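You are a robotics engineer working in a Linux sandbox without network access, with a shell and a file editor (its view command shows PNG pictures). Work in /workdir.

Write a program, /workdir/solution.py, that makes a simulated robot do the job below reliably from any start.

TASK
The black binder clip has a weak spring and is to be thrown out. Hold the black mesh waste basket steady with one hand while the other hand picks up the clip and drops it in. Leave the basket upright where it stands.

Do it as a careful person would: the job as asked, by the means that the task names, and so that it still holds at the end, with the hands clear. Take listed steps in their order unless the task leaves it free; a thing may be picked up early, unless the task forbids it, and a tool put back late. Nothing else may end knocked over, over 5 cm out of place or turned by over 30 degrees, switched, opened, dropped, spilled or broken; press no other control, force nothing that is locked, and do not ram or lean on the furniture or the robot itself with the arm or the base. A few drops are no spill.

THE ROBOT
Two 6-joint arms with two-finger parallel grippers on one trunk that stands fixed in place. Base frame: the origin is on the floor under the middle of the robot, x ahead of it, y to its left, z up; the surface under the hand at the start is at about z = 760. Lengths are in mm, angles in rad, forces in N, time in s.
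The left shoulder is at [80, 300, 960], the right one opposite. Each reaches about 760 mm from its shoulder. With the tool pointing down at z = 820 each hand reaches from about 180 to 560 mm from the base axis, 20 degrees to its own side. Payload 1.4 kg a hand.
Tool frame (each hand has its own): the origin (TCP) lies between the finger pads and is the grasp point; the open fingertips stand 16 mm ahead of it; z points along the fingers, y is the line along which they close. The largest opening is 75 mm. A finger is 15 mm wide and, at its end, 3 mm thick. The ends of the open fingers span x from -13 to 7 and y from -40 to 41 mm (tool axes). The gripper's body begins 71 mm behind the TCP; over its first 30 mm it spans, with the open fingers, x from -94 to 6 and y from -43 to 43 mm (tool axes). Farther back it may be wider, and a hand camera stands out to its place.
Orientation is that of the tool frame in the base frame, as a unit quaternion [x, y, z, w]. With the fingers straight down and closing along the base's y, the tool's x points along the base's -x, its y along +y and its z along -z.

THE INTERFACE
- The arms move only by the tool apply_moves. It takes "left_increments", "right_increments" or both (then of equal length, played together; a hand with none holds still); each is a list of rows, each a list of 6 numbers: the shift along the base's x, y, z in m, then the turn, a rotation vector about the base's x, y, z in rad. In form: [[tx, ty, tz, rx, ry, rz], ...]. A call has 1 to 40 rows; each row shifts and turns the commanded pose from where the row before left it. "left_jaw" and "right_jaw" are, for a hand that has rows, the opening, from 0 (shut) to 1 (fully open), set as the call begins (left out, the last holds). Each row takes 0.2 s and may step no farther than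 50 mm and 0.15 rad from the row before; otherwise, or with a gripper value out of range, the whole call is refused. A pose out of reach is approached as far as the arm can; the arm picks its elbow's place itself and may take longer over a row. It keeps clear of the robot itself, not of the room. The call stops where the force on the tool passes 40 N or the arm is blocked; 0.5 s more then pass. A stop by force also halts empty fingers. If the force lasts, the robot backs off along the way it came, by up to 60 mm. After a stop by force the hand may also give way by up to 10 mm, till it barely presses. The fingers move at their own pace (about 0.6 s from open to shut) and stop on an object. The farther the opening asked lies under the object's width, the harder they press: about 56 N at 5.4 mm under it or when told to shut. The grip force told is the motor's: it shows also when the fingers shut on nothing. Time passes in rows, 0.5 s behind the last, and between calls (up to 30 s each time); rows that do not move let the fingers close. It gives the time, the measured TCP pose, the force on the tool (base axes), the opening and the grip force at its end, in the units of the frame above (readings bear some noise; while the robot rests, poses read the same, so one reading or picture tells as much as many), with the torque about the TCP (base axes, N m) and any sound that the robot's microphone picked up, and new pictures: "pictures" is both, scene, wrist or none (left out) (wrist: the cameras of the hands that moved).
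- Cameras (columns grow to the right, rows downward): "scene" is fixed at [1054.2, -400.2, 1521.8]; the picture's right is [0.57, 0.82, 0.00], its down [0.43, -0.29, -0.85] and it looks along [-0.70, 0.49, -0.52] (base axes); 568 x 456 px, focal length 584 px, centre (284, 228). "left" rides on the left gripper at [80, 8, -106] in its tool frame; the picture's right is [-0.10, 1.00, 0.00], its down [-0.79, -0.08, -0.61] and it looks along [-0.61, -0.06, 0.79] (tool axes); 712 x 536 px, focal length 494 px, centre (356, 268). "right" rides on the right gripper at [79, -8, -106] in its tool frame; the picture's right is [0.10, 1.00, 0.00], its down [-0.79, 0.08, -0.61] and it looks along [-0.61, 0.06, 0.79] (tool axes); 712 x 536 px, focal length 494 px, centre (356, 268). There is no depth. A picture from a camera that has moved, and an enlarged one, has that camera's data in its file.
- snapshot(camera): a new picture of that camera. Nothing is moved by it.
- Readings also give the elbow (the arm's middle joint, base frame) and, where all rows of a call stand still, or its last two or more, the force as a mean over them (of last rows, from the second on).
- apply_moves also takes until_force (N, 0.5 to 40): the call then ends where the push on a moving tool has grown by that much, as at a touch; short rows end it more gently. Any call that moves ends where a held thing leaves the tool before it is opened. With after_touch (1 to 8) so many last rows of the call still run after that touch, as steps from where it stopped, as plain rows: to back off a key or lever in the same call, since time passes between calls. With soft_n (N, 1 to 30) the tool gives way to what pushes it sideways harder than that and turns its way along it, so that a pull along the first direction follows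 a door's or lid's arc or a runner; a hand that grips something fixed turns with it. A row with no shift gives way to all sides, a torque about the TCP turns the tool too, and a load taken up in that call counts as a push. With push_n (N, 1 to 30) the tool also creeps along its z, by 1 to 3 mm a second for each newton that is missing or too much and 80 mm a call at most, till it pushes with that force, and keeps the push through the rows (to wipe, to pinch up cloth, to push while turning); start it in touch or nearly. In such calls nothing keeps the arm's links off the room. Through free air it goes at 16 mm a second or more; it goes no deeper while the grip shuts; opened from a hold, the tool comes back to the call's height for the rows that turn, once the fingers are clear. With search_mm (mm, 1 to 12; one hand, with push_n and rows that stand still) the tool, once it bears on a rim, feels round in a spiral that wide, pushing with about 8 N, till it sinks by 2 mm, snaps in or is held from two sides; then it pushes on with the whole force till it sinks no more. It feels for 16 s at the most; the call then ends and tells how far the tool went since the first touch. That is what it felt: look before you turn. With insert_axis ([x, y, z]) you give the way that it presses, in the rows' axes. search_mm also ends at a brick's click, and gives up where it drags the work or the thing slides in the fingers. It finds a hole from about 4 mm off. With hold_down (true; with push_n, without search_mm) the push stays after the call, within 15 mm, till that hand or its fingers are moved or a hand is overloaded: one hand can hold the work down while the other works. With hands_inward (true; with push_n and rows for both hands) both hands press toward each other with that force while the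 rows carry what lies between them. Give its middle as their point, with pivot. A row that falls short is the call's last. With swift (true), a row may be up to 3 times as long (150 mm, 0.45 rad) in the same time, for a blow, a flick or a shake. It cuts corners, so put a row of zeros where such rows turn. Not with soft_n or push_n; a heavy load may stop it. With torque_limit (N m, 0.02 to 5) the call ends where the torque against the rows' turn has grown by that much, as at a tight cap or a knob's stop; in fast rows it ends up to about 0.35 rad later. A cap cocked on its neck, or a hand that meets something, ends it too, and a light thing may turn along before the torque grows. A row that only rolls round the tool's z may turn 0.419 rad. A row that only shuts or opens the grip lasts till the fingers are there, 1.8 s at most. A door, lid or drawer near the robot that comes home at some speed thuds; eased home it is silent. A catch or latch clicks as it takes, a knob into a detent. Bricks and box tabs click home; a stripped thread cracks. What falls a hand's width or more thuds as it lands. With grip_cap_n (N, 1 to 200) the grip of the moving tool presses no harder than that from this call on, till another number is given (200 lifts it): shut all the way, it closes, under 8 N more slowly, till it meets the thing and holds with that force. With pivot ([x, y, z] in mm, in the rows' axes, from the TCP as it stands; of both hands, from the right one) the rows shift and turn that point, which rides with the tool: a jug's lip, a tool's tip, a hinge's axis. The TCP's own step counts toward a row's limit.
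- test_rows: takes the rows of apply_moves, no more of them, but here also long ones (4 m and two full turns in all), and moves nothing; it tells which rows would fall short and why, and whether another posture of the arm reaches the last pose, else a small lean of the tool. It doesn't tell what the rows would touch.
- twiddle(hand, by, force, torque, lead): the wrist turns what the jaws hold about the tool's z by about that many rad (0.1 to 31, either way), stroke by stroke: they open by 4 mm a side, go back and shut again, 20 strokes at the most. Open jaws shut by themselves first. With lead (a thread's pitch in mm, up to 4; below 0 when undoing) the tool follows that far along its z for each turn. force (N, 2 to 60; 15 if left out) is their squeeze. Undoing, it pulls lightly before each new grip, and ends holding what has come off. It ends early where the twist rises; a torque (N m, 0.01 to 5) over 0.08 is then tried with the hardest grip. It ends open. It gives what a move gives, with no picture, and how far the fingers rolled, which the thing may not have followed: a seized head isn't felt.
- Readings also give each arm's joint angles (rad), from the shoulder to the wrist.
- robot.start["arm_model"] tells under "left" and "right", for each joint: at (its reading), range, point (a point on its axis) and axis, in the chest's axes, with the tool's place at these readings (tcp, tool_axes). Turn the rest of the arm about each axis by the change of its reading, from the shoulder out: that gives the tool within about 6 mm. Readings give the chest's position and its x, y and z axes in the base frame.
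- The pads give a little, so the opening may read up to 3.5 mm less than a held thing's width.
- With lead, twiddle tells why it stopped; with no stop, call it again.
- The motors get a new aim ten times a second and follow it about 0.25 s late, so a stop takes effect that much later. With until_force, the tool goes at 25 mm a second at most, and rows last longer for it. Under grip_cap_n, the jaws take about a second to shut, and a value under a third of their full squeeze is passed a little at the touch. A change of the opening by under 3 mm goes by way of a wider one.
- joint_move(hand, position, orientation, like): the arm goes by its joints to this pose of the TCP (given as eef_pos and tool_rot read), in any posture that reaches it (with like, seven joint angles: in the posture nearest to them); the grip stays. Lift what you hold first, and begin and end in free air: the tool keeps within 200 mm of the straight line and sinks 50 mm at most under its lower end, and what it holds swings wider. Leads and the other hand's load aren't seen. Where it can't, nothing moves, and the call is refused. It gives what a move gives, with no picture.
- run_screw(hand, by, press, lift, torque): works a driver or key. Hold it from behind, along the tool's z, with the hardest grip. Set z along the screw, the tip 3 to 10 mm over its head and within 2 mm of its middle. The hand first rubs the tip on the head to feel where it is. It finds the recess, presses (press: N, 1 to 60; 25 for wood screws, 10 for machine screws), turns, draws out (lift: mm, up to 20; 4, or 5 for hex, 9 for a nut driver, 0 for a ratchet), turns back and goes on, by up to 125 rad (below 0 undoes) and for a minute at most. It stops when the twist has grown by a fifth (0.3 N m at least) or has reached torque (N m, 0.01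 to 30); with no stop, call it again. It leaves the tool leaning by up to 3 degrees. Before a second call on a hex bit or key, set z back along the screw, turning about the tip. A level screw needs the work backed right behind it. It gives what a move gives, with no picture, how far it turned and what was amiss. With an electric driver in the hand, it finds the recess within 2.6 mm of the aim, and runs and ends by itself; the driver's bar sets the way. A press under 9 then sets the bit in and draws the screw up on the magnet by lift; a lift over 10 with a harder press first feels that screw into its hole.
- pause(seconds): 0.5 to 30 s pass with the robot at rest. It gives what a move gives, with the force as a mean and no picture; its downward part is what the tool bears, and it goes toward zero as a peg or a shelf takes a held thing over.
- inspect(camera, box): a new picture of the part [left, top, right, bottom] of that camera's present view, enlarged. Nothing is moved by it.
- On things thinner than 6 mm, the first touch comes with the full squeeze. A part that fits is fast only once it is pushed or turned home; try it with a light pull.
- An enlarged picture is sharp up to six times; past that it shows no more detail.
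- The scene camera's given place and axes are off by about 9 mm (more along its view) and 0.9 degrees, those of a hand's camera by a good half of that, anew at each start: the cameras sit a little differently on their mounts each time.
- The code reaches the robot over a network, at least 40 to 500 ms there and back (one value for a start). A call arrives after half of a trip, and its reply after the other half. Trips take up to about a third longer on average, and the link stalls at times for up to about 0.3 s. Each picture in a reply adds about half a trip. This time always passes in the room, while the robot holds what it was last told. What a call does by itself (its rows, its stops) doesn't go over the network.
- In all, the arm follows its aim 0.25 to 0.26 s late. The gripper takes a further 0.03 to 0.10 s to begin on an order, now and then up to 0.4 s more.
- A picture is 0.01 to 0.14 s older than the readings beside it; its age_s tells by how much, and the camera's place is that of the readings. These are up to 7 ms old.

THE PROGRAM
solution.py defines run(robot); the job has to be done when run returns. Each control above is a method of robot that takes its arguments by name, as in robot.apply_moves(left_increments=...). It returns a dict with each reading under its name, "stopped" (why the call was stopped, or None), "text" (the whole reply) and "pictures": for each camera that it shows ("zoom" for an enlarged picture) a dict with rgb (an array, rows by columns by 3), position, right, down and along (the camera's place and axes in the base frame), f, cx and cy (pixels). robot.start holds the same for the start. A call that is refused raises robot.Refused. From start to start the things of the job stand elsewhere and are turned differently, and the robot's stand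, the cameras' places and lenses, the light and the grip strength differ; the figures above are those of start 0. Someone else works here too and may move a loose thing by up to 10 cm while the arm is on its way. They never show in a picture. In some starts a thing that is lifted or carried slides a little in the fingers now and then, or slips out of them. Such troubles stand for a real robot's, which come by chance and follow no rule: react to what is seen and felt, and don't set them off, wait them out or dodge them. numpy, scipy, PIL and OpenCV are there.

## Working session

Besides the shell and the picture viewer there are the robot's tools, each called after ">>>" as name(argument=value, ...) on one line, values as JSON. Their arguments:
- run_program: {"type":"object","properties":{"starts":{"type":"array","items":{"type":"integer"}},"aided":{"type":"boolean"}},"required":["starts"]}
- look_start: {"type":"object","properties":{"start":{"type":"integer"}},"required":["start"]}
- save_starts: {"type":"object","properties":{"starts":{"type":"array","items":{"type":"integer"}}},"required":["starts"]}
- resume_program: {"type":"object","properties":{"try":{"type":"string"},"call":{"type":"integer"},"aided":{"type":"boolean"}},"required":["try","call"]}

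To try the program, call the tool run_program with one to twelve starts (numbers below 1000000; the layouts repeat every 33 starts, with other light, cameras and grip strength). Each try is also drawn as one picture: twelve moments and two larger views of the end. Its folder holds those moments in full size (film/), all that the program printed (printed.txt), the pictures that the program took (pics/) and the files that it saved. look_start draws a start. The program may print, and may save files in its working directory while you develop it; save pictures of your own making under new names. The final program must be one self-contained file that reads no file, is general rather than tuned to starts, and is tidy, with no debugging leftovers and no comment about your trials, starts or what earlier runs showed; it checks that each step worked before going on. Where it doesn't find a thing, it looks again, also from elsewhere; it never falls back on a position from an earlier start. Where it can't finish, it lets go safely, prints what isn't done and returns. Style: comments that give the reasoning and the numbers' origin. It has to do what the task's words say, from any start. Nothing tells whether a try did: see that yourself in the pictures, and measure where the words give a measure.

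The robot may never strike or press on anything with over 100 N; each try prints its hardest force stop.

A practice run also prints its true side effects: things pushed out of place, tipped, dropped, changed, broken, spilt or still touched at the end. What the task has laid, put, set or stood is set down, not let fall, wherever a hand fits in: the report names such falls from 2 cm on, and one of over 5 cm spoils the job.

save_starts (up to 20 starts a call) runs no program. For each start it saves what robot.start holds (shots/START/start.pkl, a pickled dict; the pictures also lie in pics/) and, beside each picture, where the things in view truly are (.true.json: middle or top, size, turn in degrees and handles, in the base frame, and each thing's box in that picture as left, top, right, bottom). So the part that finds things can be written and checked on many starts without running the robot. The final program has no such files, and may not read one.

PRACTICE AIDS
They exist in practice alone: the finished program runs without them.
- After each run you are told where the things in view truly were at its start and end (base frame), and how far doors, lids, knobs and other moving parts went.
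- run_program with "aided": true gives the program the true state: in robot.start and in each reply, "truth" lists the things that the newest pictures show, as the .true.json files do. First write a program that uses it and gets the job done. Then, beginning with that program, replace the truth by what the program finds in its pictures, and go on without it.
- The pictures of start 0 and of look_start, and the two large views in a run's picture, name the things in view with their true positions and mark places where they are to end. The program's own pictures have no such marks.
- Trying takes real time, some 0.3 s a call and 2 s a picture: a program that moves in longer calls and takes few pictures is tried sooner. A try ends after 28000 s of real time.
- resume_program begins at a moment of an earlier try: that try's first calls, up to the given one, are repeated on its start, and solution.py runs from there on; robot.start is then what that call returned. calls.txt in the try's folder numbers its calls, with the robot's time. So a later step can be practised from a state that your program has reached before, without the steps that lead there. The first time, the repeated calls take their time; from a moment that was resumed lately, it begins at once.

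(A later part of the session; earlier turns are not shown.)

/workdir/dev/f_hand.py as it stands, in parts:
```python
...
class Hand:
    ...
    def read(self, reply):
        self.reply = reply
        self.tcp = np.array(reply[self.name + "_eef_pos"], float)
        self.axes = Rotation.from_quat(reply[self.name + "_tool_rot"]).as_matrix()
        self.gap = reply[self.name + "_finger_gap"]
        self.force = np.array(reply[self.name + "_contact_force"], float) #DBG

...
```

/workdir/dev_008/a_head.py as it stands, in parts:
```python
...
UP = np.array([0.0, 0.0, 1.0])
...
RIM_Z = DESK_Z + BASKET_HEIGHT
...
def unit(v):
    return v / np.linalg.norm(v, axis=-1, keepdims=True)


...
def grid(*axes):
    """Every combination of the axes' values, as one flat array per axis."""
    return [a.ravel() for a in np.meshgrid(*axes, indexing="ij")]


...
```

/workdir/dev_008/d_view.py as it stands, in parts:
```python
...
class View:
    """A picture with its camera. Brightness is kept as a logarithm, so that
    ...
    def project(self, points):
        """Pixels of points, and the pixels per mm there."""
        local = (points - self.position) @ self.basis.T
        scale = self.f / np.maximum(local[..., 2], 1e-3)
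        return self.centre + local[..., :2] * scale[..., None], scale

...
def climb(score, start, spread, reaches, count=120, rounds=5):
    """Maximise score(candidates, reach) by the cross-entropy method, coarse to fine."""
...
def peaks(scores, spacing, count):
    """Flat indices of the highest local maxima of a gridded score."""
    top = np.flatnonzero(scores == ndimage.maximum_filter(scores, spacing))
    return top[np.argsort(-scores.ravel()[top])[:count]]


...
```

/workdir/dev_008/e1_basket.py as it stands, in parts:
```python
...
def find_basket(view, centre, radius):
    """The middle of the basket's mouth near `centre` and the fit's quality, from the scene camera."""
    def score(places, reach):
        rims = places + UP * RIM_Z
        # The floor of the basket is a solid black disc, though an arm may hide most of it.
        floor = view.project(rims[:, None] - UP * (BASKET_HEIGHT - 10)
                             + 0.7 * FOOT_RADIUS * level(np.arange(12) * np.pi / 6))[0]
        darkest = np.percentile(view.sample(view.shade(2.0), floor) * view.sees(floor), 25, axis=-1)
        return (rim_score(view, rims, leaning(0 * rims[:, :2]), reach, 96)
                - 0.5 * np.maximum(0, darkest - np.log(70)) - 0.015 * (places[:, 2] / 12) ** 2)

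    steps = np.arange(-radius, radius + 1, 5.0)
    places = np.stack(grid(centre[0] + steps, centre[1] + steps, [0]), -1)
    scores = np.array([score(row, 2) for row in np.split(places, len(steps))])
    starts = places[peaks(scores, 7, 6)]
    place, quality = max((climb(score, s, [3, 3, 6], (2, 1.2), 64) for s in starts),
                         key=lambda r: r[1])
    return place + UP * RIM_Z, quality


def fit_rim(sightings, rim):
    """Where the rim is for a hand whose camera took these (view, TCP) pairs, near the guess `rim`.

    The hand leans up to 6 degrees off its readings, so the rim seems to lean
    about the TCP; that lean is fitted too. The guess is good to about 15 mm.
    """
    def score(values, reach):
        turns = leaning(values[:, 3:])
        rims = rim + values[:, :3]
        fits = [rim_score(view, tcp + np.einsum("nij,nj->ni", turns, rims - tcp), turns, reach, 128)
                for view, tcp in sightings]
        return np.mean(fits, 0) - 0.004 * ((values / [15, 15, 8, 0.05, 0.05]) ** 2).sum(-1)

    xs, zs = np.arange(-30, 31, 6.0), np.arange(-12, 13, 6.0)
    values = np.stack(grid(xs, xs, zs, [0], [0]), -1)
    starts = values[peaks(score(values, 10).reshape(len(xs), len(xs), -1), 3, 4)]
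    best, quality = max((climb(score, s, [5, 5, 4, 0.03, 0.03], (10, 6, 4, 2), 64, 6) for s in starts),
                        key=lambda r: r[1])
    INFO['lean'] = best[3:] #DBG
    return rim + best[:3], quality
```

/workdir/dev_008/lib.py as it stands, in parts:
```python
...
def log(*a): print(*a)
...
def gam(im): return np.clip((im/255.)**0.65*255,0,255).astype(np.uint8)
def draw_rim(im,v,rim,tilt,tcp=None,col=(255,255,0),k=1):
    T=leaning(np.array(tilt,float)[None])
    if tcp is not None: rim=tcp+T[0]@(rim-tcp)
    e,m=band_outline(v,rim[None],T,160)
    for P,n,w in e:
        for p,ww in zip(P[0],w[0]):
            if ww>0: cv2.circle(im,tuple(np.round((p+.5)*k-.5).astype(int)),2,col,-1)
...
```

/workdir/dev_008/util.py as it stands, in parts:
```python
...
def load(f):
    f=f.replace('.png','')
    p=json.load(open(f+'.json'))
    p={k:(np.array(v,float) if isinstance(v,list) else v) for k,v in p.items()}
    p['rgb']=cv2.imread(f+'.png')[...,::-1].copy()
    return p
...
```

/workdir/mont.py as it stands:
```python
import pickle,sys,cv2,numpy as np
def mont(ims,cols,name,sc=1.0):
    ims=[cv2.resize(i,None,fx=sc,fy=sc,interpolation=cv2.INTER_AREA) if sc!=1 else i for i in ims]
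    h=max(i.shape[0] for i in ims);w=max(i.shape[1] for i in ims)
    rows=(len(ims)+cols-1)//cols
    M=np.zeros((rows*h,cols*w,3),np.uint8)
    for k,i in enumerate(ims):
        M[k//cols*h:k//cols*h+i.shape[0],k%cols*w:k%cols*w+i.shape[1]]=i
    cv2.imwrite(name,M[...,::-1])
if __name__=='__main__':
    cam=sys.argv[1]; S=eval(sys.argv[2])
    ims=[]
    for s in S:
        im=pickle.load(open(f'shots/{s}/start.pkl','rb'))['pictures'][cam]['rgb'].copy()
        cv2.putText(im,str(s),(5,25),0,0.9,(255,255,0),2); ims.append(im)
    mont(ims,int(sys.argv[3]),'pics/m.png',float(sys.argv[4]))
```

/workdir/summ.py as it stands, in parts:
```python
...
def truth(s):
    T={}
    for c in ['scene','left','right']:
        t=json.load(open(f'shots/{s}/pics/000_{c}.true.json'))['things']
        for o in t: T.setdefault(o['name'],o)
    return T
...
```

View /workdir/pics/t20.png

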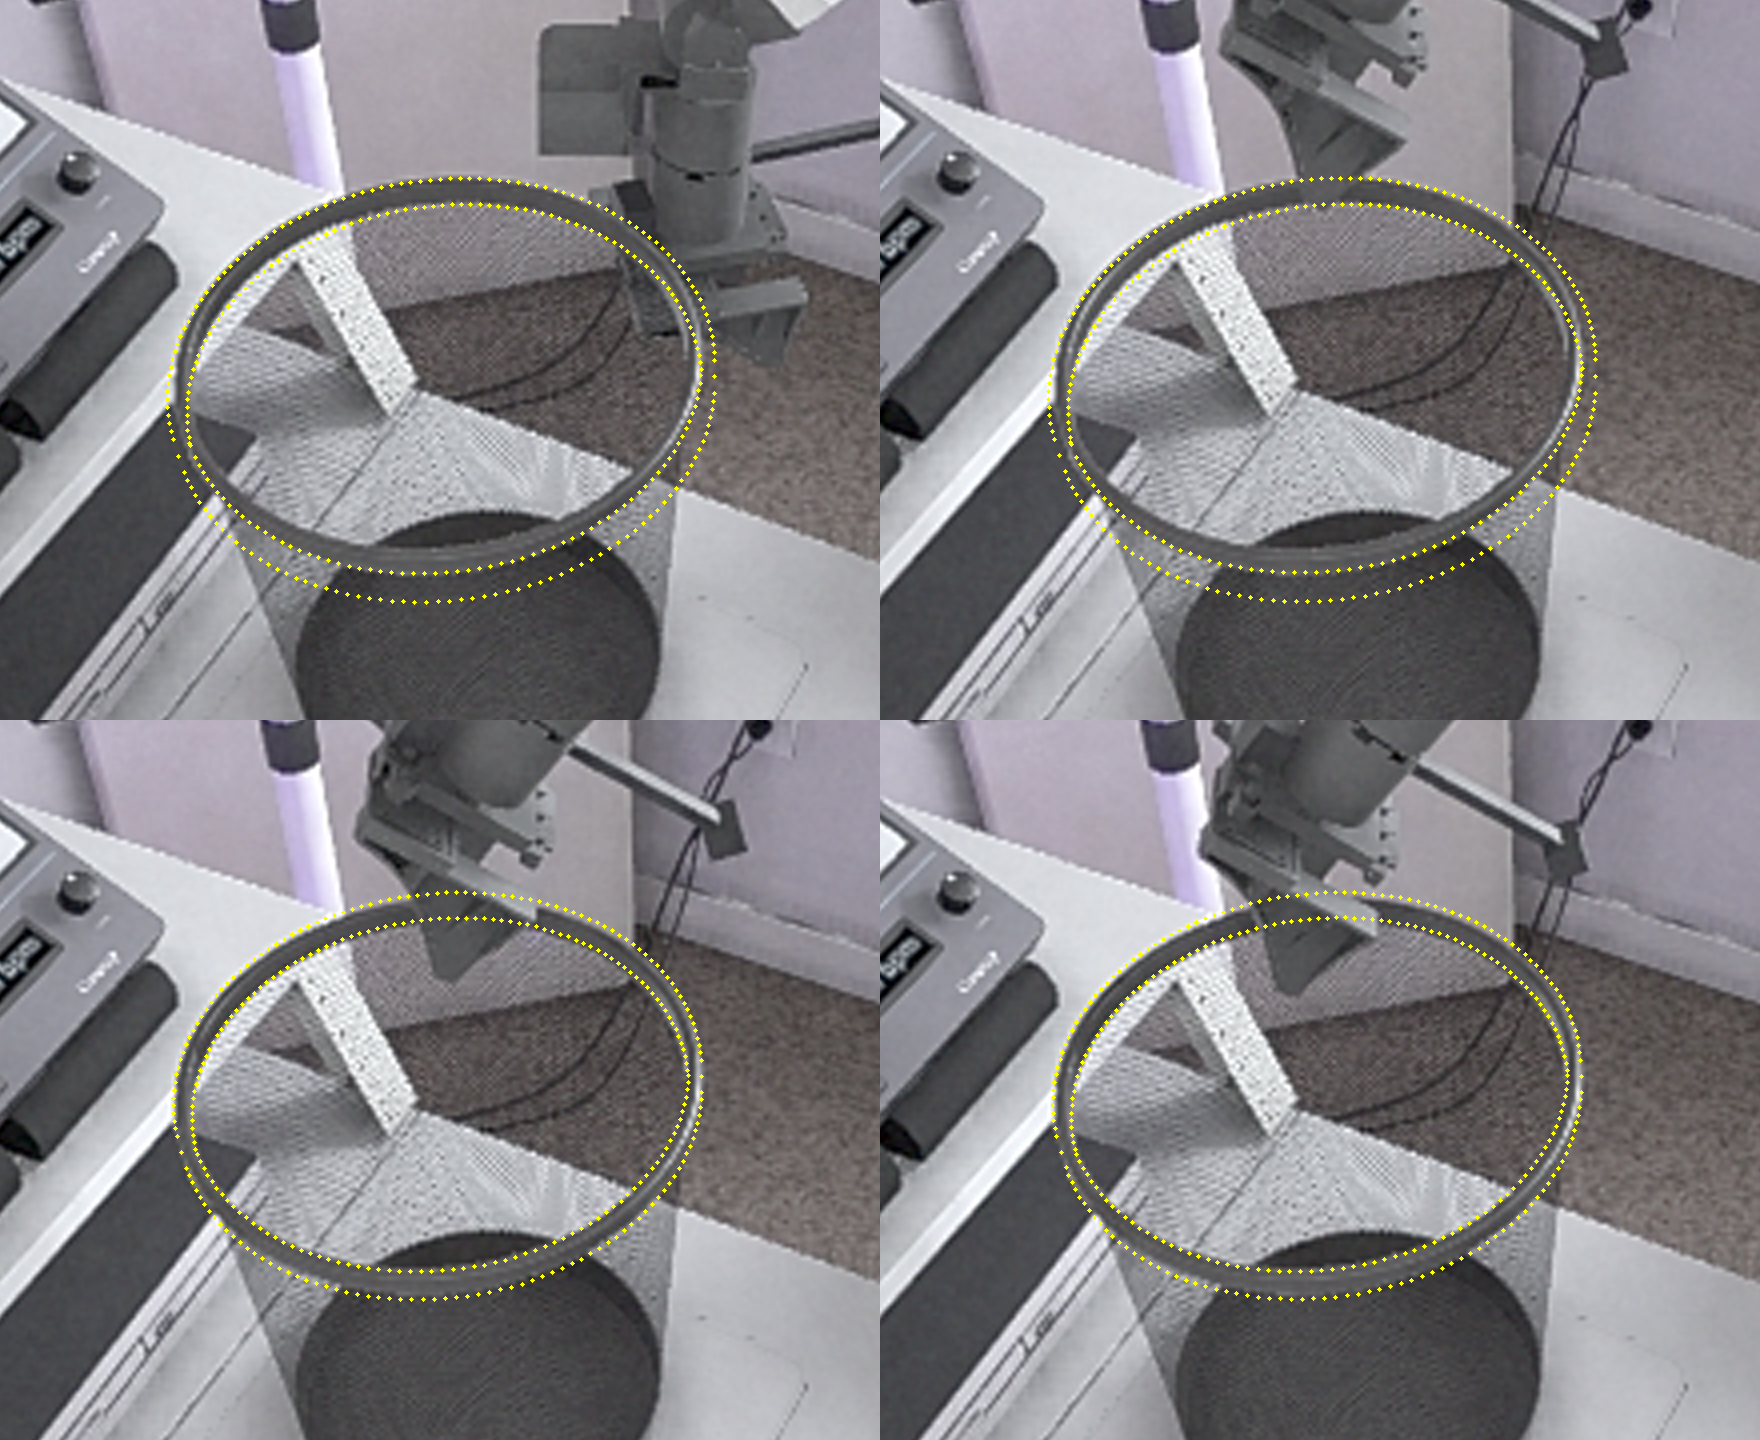

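```bash
cd /workdir && for d in runs/01[0-3]*; do echo "$(basename $d) $(grep -m1 'TRUE waste' $d/log.txt | cut -d'[' -f2 | cut -d']' -f1) | $(grep -h '^basket \[\|^rim ' $d/log.txt | sed 's/\] \[[^]]*\]/]/; s/\] \([0-9.]*\) \[.*/] \1/; s/basket//; s/rim//' | tr -s ' ' | paste -sd' ')"; done | cut -c1-230; ls shots | wc -l; ls shots | tr '\n' ' '; cat dev/t10.py; cat summ.py
```

```text
010_start26  | 
011_start0 573.0, -105.0, 908.0 |  [ 564.7 -104.1 1047.7] 0.65  [ 583.4 -103.2 1054. ] 0.59  [ 592.9 -108.4 1049.7] 0.45  [ 591.1 -107.1 1059.4] 0.39
011_start1 486.0, -193.0, 908.0 |  [ 481.9 -202.4 1060.2] 0.51  [ 461.3 -187.9 1060.9] 0.58  [ 477.6 -188.4 1052.1] 0.46  [ 489.9 -190.4 1044.5] 0.42
011_start13 574.0, -235.0, 908.0 |  [ 580.5 -221.6 1054. ] 0.53  [ 570.3 -231.6 1036.6] 0.56  [ 580. -229.9 1042.7] 0.47  [ 588.3 -239.1 1041.3] 0.49
011_start2 472.0, -133.0, 908.0 |  [ 459. -131.2 1064.9] 0.62  [ 454.8 -130.8 1060.6] 0.61  [ 474.4 -132.4 1045.2] 0.56  [ 477.6 -133.4 1044.4] 0.52
011_start26 648.0, -31.0, 908.0 |  [ 632.8 -27.2 1033.9] 0.54  [ 650.5 -31.3 1045.3] 0.47  [ 646.5 -33.7 1050.1] 0.49  [ 647.1 -30.2 1050.8] 0.42
011_start5 581.0, -27.0, 908.0 |  [ 573.8 -34.3 1043.2] 0.63  [ 590.2 -22.8 1052.2] 0.53  [ 597.8 -20.8 1048.5] 0.43  [ 579.1 -22.6 1054. ] 0.37
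011_start6 581.0, -98.0, 908.0 |  [ 594.1 -111. 1042.3] 0.54  [ 586. -96.2 1056.9] 0.55  [ 580.6 -94.4 1057.8] 0.50  [ 569.2 -94.2 1060.3] 0.45
011_start7 433.0, -245.0, 908.0 |  [ 452.4 -241.4 1047.2] 0.52  [ 425.9 -238.8 1055.7] 0.67  [ 432.4 -242. 1049.1] 0.47  [ 431. -244.4 1049.5] 0.48
012_start10 437.0, -171.0, 908.0 |  [ 443.3 -173.3 1051.3] 0.47  [ 431.7 -170.1 1046. ] 0.70  [ 433.3 -169.3 1043.9] 0.47  [ 440.7 -170.9 1039. ] 0.42
012_start20 465.0, -214.0, 908.0 |  [ 471.9 -208.1 1063.8] 0.67  [ 462.6 -210.2 1061.4] 0.64  [ 471.5 -214.9 1050.7] 0.49  [ 482. -216.4 1046.6] 0.31
012_start27 512.0, -96.0, 908.0 |  [ 516.8 -80.2 1062.9] 0.53  [ 510.7 -91.2 1059.6] 0.67  [ 508.4 -96.4 1056.1] 0.48  [ 505. -95.8 1057.1] 0.34
012_start28 501.0, -232.0, 908.0 |  [ 505.2 -240.5 1057. ] 0.52  [ 530.5 -240.9 1044.7] 0.51  [ 530.6 -239.7 1040.2] 0.45  [ 520. -234.2 1051. ] 0.41
012_start6 581.0, -98.0, 908.0 |  [ 594.1 -111. 1042.3] 0.54  [ 580.1 -93.8 1059.6] 0.49  [ 578.9 -94.4 1058.5] 0.55  [ 573.8 -92.8 1059. ] 0.45
012_start9 416.0, -262.0, 908.0 |  [ 426.1 -268.6 1047.8] 0.54  [ 430.2 -258.9 1030.5] 0.50  [ 416.3 -260.7 1050.2] 0.54  [ 425.6 -263.4 1046.1] 0.42
013_start111 511.0, -100.0, 908.0 |  [ 506.3 -106.5 1060. ] 0.47  [ 486.5 -97.4 1071.3] 0.52  [ 503.9 -99.6 1057.1] 0.44  [ 500.1 -98.7 1057.3] 0.48
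013_start116 513.0, -244.0, 908.0 |  [ 515.8 -213.2 1049.3] 0.42  [ 502.9 -235.8 1055.9] 0.63  [ 504.7 -240.3 1046.8] 0.44  [ 504. -237.1 1054.4] 0.65  [ 524.7 -249.5 1036.7] 0.45  [ 527.2 -247.6 1029.1] 0.56  [ 515.7 -243.9 1039.
013_start37 445.0, -163.0, 908.0 |  [ 440.9 -151. 1049.1] 0.53  [ 432.2 -158. 1059.7] 0.66  [ 450.8 -162.7 1044.2] 0.49  [ 456.5 -164.4 1044.9] 0.41
013_start44 516.0, -177.0, 908.0 |  [ 509.4 -154.7 1044. ] 0.33  [ 539.1 -181.8 1043.4] 0.51  [ 527. -178.2 1044.5] 0.53  [ 525.3 -179.6 1050.8] 0.39
013_start47 568.0, -40.0, 908.0 |  [ 573.7 -42.5 1055.2] 0.63  [ 590.1 -37.7 1042.1] 0.56  [ 576.6 -37. 1047.9] 0.50  [ 565.6 -38.7 1048.4] 0.38
013_start49 447.0, -37.0, 908.0 |  [ 436.7 -36.5 1054.4] 0.50  [ 428.2 -40. 1060.8] 0.60  [ 445.1 -38.1 1048.1] 0.56  [ 449.7 -37.6 1046.5] 0.51
013_start52 441.0, -238.0, 908.0 |  [ 446.2 -234.6 1036.6] 0.46  [ 460.1 -241.5 1035.1] 0.53  [ 450.4 -240.5 1046.9] 0.44  [ 439.3 -239.1 1053.7] 0.46
013_start56 420.0, -151.0, 908.0 |  [ 441.7 -169.5 1044.1] 0.48  [ 434. -153.4 1043.3] 0.56  [ 429.5 -151.8 1049.3] 0.48  [ 420.2 -149.6 1056.7] 0.52
013_start62 508.0, -171.0, 908.0 |  [ 512.4 -168.4 1050.7] 0.61  [ 527.8 -174. 1045.9] 0.53  [ 521.7 -172.5 1052.1] 0.42  [ 512.3 -171.2 1060. ] 0.37
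013_start74 628.0, -110.0, 908.0 |  [ 640.9 -110.9 1035.7] 0.52  [ 660.6 -102.6 1038.9] 0.46  [ 627.2 -105.4 1051.1] 0.37  [ 630.1 -105.8 1049.3] 0.49
013_start81 541.0, -67.0, 908.0 |  [ 535. -62.7 1043.3] 0.52  [ 558.2 -65.2 1040.9] 0.60  [ 555.8 -67.1 1046.4] 0.50  [ 547.5 -65.2 1051.7] 0.48
013_start87 474.0, -134.0, 908.0 |  [ 469.1 -133.5 1051.7] 0.55  [ 481.1 -131.4 1058.8] 0.59  [ 478.7 -129.8 1056.7] 0.58  [ 494.3 -130.3 1051.1] 0.35
33
0 1 10 11 12 13 14 15 16 17 18 19 2 20 21 22 23 24 25 26 27 28 29 3 30 31 32 4 5 6 7 8 9 exec(open('dev/lib.py').read())
SS={}
for r in '0,8,13,22,25,26'.split(','):
    D=data('005_start'+r)
    sh,q=shift_of(D,'right',['startR','rim80','rim40'])
    tr=np.array(D['startR']['basket']['centre'][:2]+[RIM_Z])
    SS[r]=({t:(handview(D[t],'right',sh),D[t]['tcp']) for t in ['rim80','rim40','rim0','held']},tr,D)
def fit(sightings,rim,n=4):
    def score(values, reach):
        turns = leaning(values[:, 3:])
        fits = [rim_score(view, tcp + turns @ (rim + values[:, :3] - tcp)[..., None] @ [1], turns, reach, 120) for view, tcp in sightings]
        return np.mean(fits, 0) - 0.002 * ((values / [15, 15, 8, 0.05, 0.05]) ** 2).sum(-1)
    rs=np.random.default_rng(1)
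    return max((climb(score, rs.normal(size=5)*[6,6,4,.02,.02]*(k>0), [7, 7, 5, 0.03, 0.03], (12,7, 4, 2), 64,6) for k in range(n)), key=lambda r: r[1])
for BAND_WIDTH,BAND_HEIGHT in [(7,14),(7,13),(7,12),(7,11),(6,12),(5,12),(5,13),(6,10)]:
    out=[]
    for r,(S,tr,D) in SS.items():
        b,q=fit([S[t] for t in ['rim80','rim40','rim0']],tr); out.append((q,b))
    print(BAND_WIDTH,BAND_HEIGHT,f'{np.mean([o[0] for o in out]):.3f}',' '.join(f'{q:.2f}{b[:3]}' for q,b in out),flush=True)
import json,pickle,glob,sys,numpy as np
def truth(s):
    T={}
    for c in ['scene','left','right']:
        t=json.load(open(f'shots/{s}/pics/000_{c}.true.json'))['things']
        for o in t: T.setdefault(o['name'],o)
    return T
if __name__=='__main__':
  for s in sorted(int(p.split('/')[1]) for p in glob.glob('shots/*')):
    d=pickle.load(open(f'shots/{s}/start.pkl','rb'))
    T=truth(s)
    b=T['waste paper basket'];c=T['binder clip'];m=T.get('computer mouse',{})
    print(s,'L',np.round(d['left_eef_pos']).astype(int),'R',np.round(d['right_eef_pos']).astype(int),'B',b['centre'][:2],b['yaw'],'C',c['centre'],c['yaw'],'d',round(np.hypot(*(np.array(b['centre'][:2])-c['centre'][:2]))),'M',m.get('centre'),m.get('size'),m.get('yaw'))grep: runs/010_start26/log.txt: No such file or directory
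grep: runs/010_start26/log.txt: No such file or directory
```

```bash
cd /workdir && python3 - <<'EOF'
import re
p='dev/e1_basket.py'; s=open(p).read()
old=s[s.index("    steps = np.arange(-radius, radius + 1, 5.0)"):s.index("def fit_rim")]
new='''    def refine(starts):
        return max((climb(score, s, [3, 3, 6], (2, 1.2), 64) for s in starts), key=lambda r: r[1])

    steps = np.arange(-radius, radius + 1, 5.0)
    places = np.stack(grid(centre[0] + steps, centre[1] + steps, [0]), -1)
    scores = np.array([score(row, 2) for row in np.split(places, len(steps))])
    place = refine(places[peaks(scores, 7, 6)])[0]
    # The camera's place is least sure along its view, and a ring of the wrong size fits only in part.
    sight = unit(place + UP * RIM_Z - view.position)
    place, quality = refine(place + np.arange(-40, 41, 20)[:, None] * sight)
    return place + UP * RIM_Z, quality


'''
s=s.replace(old,new).replace("0.015 * (places[:, 2] / 12) ** 2","0.015 * (places[:, 2] / 15) ** 2")
open(p,'w').write(s)
EOF
cat > dev/t21.py <<'EOF'
exec(open('dev/lib.py').read())
import json
from PIL import Image
from multiprocessing import Pool
def pic(path):
    j=json.load(open(path+'.json')); j['rgb']=np.array(Image.open(path+'.png').convert('RGB')); return j
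def one(d):
    if d.startswith('shots'):
        tr=np.array(truth(d.split('/')[1])['waste paper basket']['centre'][:2]+[RIM_Z]); fs=[d+'/pics/000_scene']
    else:
        l=[x for x in open(d+'/log.txt') if 'TRUE waste' in x][0]; tr=np.array(eval(l[l.index('['):l.index(']')+1])[:2]+[RIM_Z])
        fs=[f[:-4] for f in sorted(glob.glob(d+'/pics/*_scene.png'))][1:6]
    rim=None; out=''
    for f in fs:
        v=View(pic(f)); r,q=find_basket(v,[500,0] if rim is None else rim,400 if rim is None else 130)
        if rim is None: rim=r; out+=f'{r-tr} {q:.2f} |'
        else:
            o=r-rim; s=unit(r-v.position); o=o-s*o[2]/s[2]; out+=f' {np.linalg.norm(o):.0f}({q:.2f})'
    return d+' '+out
with Pool(4) as P:
    for l in P.map(one,sorted(glob.glob('shots/*'))+sorted(glob.glob('runs/01[1-3]*'))): print(l)
EOF
nproc; time OMP_NUM_THREADS=1 python3 dev/t21.py
```

```text
2
shots/0 [-11.6   3.  -10.2] 0.66 |
shots/1 [-3.7 -8.7  8.1] 0.50 |
shots/10 [-0.6  1.4 -9.5] 0.50 |
shots/11 [ -8.9 -27.2   9. ] 0.62 |
shots/12 [-3.4 -4.4 -6.2] 0.56 |
shots/13 [ 7.  12.   1.9] 0.52 |
shots/14 [  0.3 -14.8  -1.9] 0.64 |
shots/15 [-7.9  3.5  9.5] 0.64 |
shots/16 [-8.3  5.1 -0. ] 0.51 |
shots/17 [ -9.5   7.1 -16.2] 0.62 |
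shots/18 [-1.2  6.4 -2.9] 0.60 |
shots/19 [-1.6 -9.8 -3.6] 0.63 |
shots/2 [-12.8   1.7  12.2] 0.63 |
shots/20 [ 6.6  5.8 11.5] 0.67 |
shots/21 [-11.7  -2.5 -11.5] 0.51 |
shots/22 [-18.7   4.4   1.6] 0.64 |
shots/23 [-15.1 -11.2  19.7] 0.58 |
shots/24 [12.5 -3.6  0.5] 0.52 |
shots/25 [  2.6   1.  -24. ] 0.49 |
shots/26 [-15.6   3.3 -19.9] 0.55 |
shots/27 [ 5.2 16.  10.7] 0.54 |
shots/28 [ 4.6 -8.1  4.6] 0.52 |
shots/29 [-6.6  6.4  3.6] 0.59 |
shots/3 [ 1.5 18.4 -2.9] 0.30 |
shots/30 [ 4.  -1.2  9.9] 0.54 |
shots/31 [-10.6   2.3 -10.4] 0.56 |
shots/32 [ 0.7  5.5 -6. ] 0.60 |
shots/4 [ -5.3  -5.4 -20. ] 0.55 |
shots/5 [-7.1 -7.4 -9.6] 0.63 |
shots/6 [ 14.1 -13.3  -9.4] 0.54 |
shots/7 [19.2  3.6 -6.3] 0.53 |
shots/8 [-19.1  11.6  -4.2] 0.62 |
shots/9 [  0.8  -8.1 -13. ] 0.57 |
runs/011_start0 [-11.8   3.1 -10.3] 0.65 | 0(0.65) 0(0.62) 0(0.59) 2(0.57)
runs/011_start1 [-4.  -9.2  7.5] 0.51 | 0(0.51) 1(0.49) 1(0.47) 1(0.46)
runs/011_start13 [ 6.4 13.5  0.9] 0.53 | 0(0.53) 1(0.55) 1(0.55) 1(0.57)
runs/011_start2 [-12.8   1.7  12.2] 0.63 | 0(0.63) 0(0.59) 0(0.56) 0(0.57)
runs/011_start26 [-15.3   3.7 -19.2] 0.55 | 0(0.55) 0(0.54) 0(0.53) 0(0.53)
runs/011_start5 [-7.1 -7.4 -9.7] 0.63 | 0(0.63) 0(0.61) 0(0.60) 0(0.59)
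runs/011_start6 [ 13.7 -13.2  -9.8] 0.54 | 1(0.55) 1(0.53) 1(0.51) 1(0.53)
runs/011_start7 [19.2  3.6 -6.1] 0.52 | 0(0.53) 0(0.48) 0(0.47) 0(0.49)
runs/012_start10 [ 1.1  0.5 -6.9] 0.50 | 0(0.50) 0(0.48) 0(0.46) 0(0.48)
runs/012_start20 [ 6.4  5.8 11.6] 0.67 | 0(0.68) 0(0.27) 3(0.24) 2(0.32)
runs/012_start27 [ 4.8 15.9  9.9] 0.54 | 0(0.54) 0(0.51) 0(0.48) 0(0.50)
runs/012_start28 [ 4.3 -8.2  4.4] 0.52 | 0(0.53) 1(0.56) 0(0.55) 2(0.51)
runs/012_start6 [ 13.7 -13.2  -9.8] 0.54 | 1(0.54) 0(0.52) 1(0.50) 1(0.51)
runs/012_start9 [  1.1  -7.9 -12.7] 0.57 | 0(0.57) 2(0.54) 0(0.50) 4(0.49)
runs/013_start111 [-3.5 -6.6  8.3] 0.48 | 0(0.47) 1(0.47) 0(0.45) 2(0.47)
runs/013_start116 [ -0.9   2.2 -25.6] 0.52 | 0(0.53) 3(0.51) 2(0.48) 2(0.45)
runs/013_start37 [-7.9 11.4 -8.7] 0.54 | 0(0.55) 0(0.54) 1(0.52) 0(0.48)
runs/013_start44 [-11.7  -2.  -29.2] 0.52 | 0(0.52) 0(0.55) 0(0.52) 1(0.50)
runs/013_start47 [ 5.7 -2.6  2.3] 0.63 | 0(0.62) 0(0.62) 0(0.57) 0(0.52)
runs/013_start49 [-10.4   0.5   1.2] 0.50 | 2(0.50) 3(0.49) 1(0.47) 3(0.48)
runs/013_start52 [  5.3   3.2 -16.5] 0.47 | 0(0.47) 0(0.46) 1(0.42) 1(0.41)
runs/013_start56 [ 21.8 -18.4  -8.8] 0.49 | 0(0.49) 0(0.57) 0(0.52) 0(0.51)
runs/013_start62 [ 4.4  2.7 -2.3] 0.61 | 1(0.60) 0(0.67) 0(0.62) 1(0.60)
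runs/013_start74 [ 13.   -1.2 -17.6] 0.53 | 0(0.52) 0(0.57) 0(0.52) 1(0.51)
runs/013_start81 [ -6.9   2.9 -11.2] 0.53 | 0(0.53) 0(0.51) 1(0.49) 1(0.52)
runs/013_start87 [-4.8 -0.1 -1.9] 0.55 | 0(0.55) 0(0.59) 0(0.55) 0(0.51)
real	2m43.067s
user	5m16.066s
sys	0m5.648s
```

```bash
cd /workdir && cat > dev/t22.py <<'EOF'
exec(open('dev/lib.py').read())
import json
from PIL import Image
def pic(path):
    j=json.load(open(path+'.json')); j['rgb']=np.array(Image.open(path+'.png').convert('RGB')); return j
ims=[]
for f in ['shots/3/pics/000_scene']:
    p=pic(f); v=View(p)
    r,q=find_basket(v,[500,0],400)
    print(r,q,v.position)
    k=4; u,_=v.project(r); x0,y0=max(0,int(u[0])-110),max(0,int(u[1])-70)
    im=cv2.resize(gam(p['rgb']),None,fx=k,fy=k,interpolation=cv2.INTER_CUBIC); im0=im.copy()
    draw_rim(im,v,r,[0,0],k=k)
    ims+=[i[y0*k:(y0+180)*k,x0*k:(x0+220)*k] for i in (im0,im)]
cv2.imwrite('pics/t22.png',np.hstack(ims)[...,::-1])
EOF
python3 dev/t22.py
```

```text
[ 531.5  137.4 1050.1] 0.29590316528899424 [ -95.8  559.9 2079.1]
```

View /workdir/pics/t22.png

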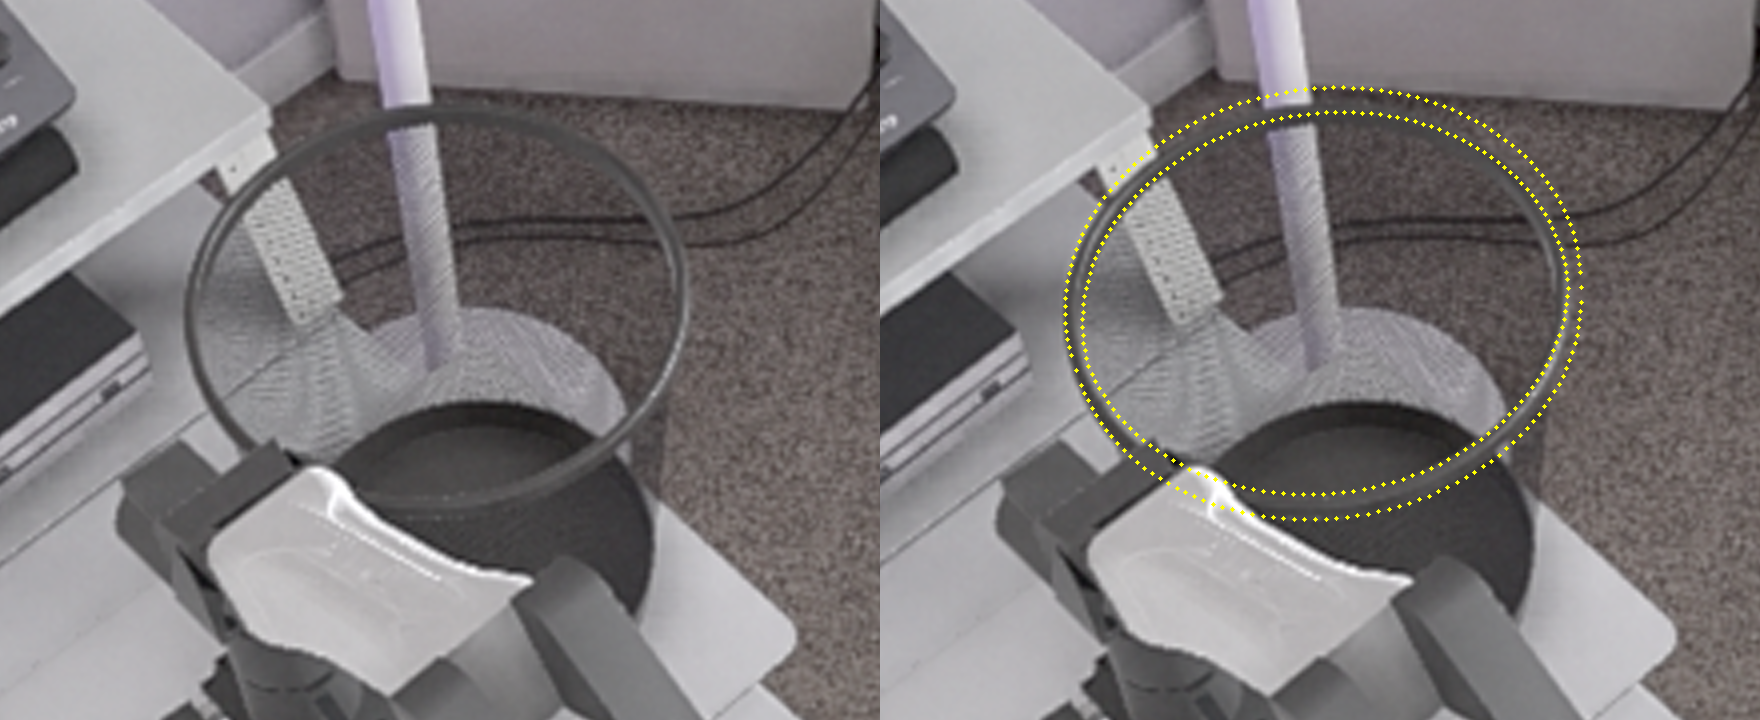

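>>> save_starts(starts=[1000,1001,1002,1003,1004,1005,1006,1007,1008,1009,1010,1011,1012,1013,1014,1015,1016,1017,1018,1019])

```text
shots/1000: start.pkl, pics/000_scene.true.json, pics/000_right.true.json, pics/000_left.true.json
shots/1001: start.pkl, pics/000_scene.true.json, pics/000_right.true.json, pics/000_left.true.json
shots/1002: start.pkl, pics/000_scene.true.json, pics/000_right.true.json, pics/000_left.true.json
shots/1003: start.pkl, pics/000_scene.true.json, pics/000_right.true.json, pics/000_left.true.json
shots/1004: start.pkl, pics/000_scene.true.json, pics/000_right.true.json, pics/000_left.true.json
shots/1005: start.pkl, pics/000_scene.true.json, pics/000_right.true.json, pics/000_left.true.json
shots/1006: start.pkl, pics/000_scene.true.json, pics/000_right.true.json, pics/000_left.true.json
shots/1007: start.pkl, pics/000_scene.true.json, pics/000_right.true.json, pics/000_left.true.json
shots/1008: start.pkl, pics/000_scene.true.json, pics/000_right.true.json, pics/000_left.true.json
shots/1009: start.pkl, pics/000_scene.true.json, pics/000_right.true.json, pics/000_left.true.json
shots/1010: start.pkl, pics/000_scene.true.json, pics/000_right.true.json, pics/000_left.true.json
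shots/1011: start.pkl, pics/000_scene.true.json, pics/000_right.true.json, pics/000_left.true.json
shots/1012: start.pkl, pics/000_scene.true.json, pics/000_right.true.json, pics/000_left.true.json
shots/1013: start.pkl, pics/000_scene.true.json, pics/000_right.true.json, pics/000_left.true.json
shots/1014: start.pkl, pics/000_scene.true.json, pics/000_right.true.json, pics/000_left.true.json
shots/1015: start.pkl, pics/000_scene.true.json, pics/000_right.true.json, pics/000_left.true.json
shots/1016: start.pkl, pics/000_scene.true.json, pics/000_right.true.json, pics/000_left.true.json
shots/1017: start.pkl, pics/000_scene.true.json, pics/000_right.true.json, pics/000_left.true.json
shots/1018: start.pkl, pics/000_scene.true.json, pics/000_right.true.json, pics/000_left.true.json
shots/1019: start.pkl, pics/000_scene.true.json, pics/000_right.true.json, pics/000_left.true.json
```

>>> save_starts(starts=[1020,1021,1022,1023,1024,1025,1026,1027,1028,1029,1030,1031,1032,1033,1034,1035,1036,1037,1038,1039])

```text
shots/1020: start.pkl, pics/000_scene.true.json, pics/000_right.true.json, pics/000_left.true.json
shots/1021: start.pkl, pics/000_scene.true.json, pics/000_right.true.json, pics/000_left.true.json
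shots/1022: start.pkl, pics/000_scene.true.json, pics/000_right.true.json, pics/000_left.true.json
shots/1023: start.pkl, pics/000_scene.true.json, pics/000_right.true.json, pics/000_left.true.json
shots/1024: start.pkl, pics/000_scene.true.json, pics/000_right.true.json, pics/000_left.true.json
shots/1025: start.pkl, pics/000_scene.true.json, pics/000_right.true.json, pics/000_left.true.json
shots/1026: start.pkl, pics/000_scene.true.json, pics/000_right.true.json, pics/000_left.true.json
shots/1027: start.pkl, pics/000_scene.true.json, pics/000_right.true.json, pics/000_left.true.json
shots/1028: start.pkl, pics/000_scene.true.json, pics/000_right.true.json, pics/000_left.true.json
shots/1029: start.pkl, pics/000_scene.true.json, pics/000_right.true.json, pics/000_left.true.json
shots/1030: start.pkl, pics/000_scene.true.json, pics/000_right.true.json, pics/000_left.true.json
shots/1031: start.pkl, pics/000_scene.true.json, pics/000_right.true.json, pics/000_left.true.json
shots/1032: start.pkl, pics/000_scene.true.json, pics/000_right.true.json, pics/000_left.true.json
shots/1033: start.pkl, pics/000_scene.true.json, pics/000_right.true.json, pics/000_left.true.json
shots/1034: start.pkl, pics/000_scene.true.json, pics/000_right.true.json, pics/000_left.true.json
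shots/1035: start.pkl, pics/000_scene.true.json, pics/000_right.true.json, pics/000_left.true.json
shots/1036: start.pkl, pics/000_scene.true.json, pics/000_right.true.json, pics/000_left.true.json
shots/1037: start.pkl, pics/000_scene.true.json, pics/000_right.true.json, pics/000_left.true.json
shots/1038: start.pkl, pics/000_scene.true.json, pics/000_right.true.json, pics/000_left.true.json
shots/1039: start.pkl, pics/000_scene.true.json, pics/000_right.true.json, pics/000_left.true.json
```

>>> save_starts(starts=[1040,1041,1042,1043,1044,1045,1046,1047,1048,1049,1050,1051,1052,1053,1054,1055,1056,1057,1058,1059])

```text
shots/1040: start.pkl, pics/000_scene.true.json, pics/000_right.true.json, pics/000_left.true.json
shots/1041: start.pkl, pics/000_scene.true.json, pics/000_right.true.json, pics/000_left.true.json
shots/1042: start.pkl, pics/000_scene.true.json, pics/000_right.true.json, pics/000_left.true.json
shots/1043: start.pkl, pics/000_scene.true.json, pics/000_right.true.json, pics/000_left.true.json
shots/1044: start.pkl, pics/000_scene.true.json, pics/000_right.true.json, pics/000_left.true.json
shots/1045: start.pkl, pics/000_scene.true.json, pics/000_right.true.json, pics/000_left.true.json
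shots/1046: start.pkl, pics/000_scene.true.json, pics/000_right.true.json, pics/000_left.true.json
shots/1047: start.pkl, pics/000_scene.true.json, pics/000_right.true.json, pics/000_left.true.json
shots/1048: start.pkl, pics/000_scene.true.json, pics/000_right.true.json, pics/000_left.true.json
shots/1049: start.pkl, pics/000_scene.true.json, pics/000_right.true.json, pics/000_left.true.json
shots/1050: start.pkl, pics/000_scene.true.json, pics/000_right.true.json, pics/000_left.true.json
shots/1051: start.pkl, pics/000_scene.true.json, pics/000_right.true.json, pics/000_left.true.json
shots/1052: start.pkl, pics/000_scene.true.json, pics/000_right.true.json, pics/000_left.true.json
shots/1053: start.pkl, pics/000_scene.true.json, pics/000_right.true.json, pics/000_left.true.json
shots/1054: start.pkl, pics/000_scene.true.json, pics/000_right.true.json, pics/000_left.true.json
shots/1055: start.pkl, pics/000_scene.true.json, pics/000_right.true.json, pics/000_left.true.json
shots/1056: start.pkl, pics/000_scene.true.json, pics/000_right.true.json, pics/000_left.true.json
shots/1057: start.pkl, pics/000_scene.true.json, pics/000_right.true.json, pics/000_left.true.json
shots/1058: start.pkl, pics/000_scene.true.json, pics/000_right.true.json, pics/000_left.true.json
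shots/1059: start.pkl, pics/000_scene.true.json, pics/000_right.true.json, pics/000_left.true.json
```

>>> save_starts(starts=[1060,1061,1062,1063,1064,1065,1066,1067,1068,1069,1070,1071,1072,1073,1074,1075,1076,1077,1078,1079])

```text
shots/1060: start.pkl, pics/000_scene.true.json, pics/000_right.true.json, pics/000_left.true.json
shots/1061: start.pkl, pics/000_scene.true.json, pics/000_right.true.json, pics/000_left.true.json
shots/1062: start.pkl, pics/000_scene.true.json, pics/000_right.true.json, pics/000_left.true.json
shots/1063: start.pkl, pics/000_scene.true.json, pics/000_right.true.json, pics/000_left.true.json
shots/1064: start.pkl, pics/000_scene.true.json, pics/000_right.true.json, pics/000_left.true.json
shots/1065: start.pkl, pics/000_scene.true.json, pics/000_right.true.json, pics/000_left.true.json
shots/1066: start.pkl, pics/000_scene.true.json, pics/000_right.true.json, pics/000_left.true.json
shots/1067: start.pkl, pics/000_scene.true.json, pics/000_right.true.json, pics/000_left.true.json
shots/1068: start.pkl, pics/000_scene.true.json, pics/000_right.true.json, pics/000_left.true.json
shots/1069: start.pkl, pics/000_scene.true.json, pics/000_right.true.json, pics/000_left.true.json
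shots/1070: start.pkl, pics/000_scene.true.json, pics/000_right.true.json, pics/000_left.true.json
shots/1071: start.pkl, pics/000_scene.true.json, pics/000_right.true.json, pics/000_left.true.json
shots/1072: start.pkl, pics/000_scene.true.json, pics/000_right.true.json, pics/000_left.true.json
shots/1073: start.pkl, pics/000_scene.true.json, pics/000_right.true.json, pics/000_left.true.json
shots/1074: start.pkl, pics/000_scene.true.json, pics/000_right.true.json, pics/000_left.true.json
shots/1075: start.pkl, pics/000_scene.true.json, pics/000_right.true.json, pics/000_left.true.json
shots/1076: start.pkl, pics/000_scene.true.json, pics/000_right.true.json, pics/000_left.true.json
shots/1077: start.pkl, pics/000_scene.true.json, pics/000_right.true.json, pics/000_left.true.json
shots/1078: start.pkl, pics/000_scene.true.json, pics/000_right.true.json, pics/000_left.true.json
shots/1079: start.pkl, pics/000_scene.true.json, pics/000_right.true.json, pics/000_left.true.json
```

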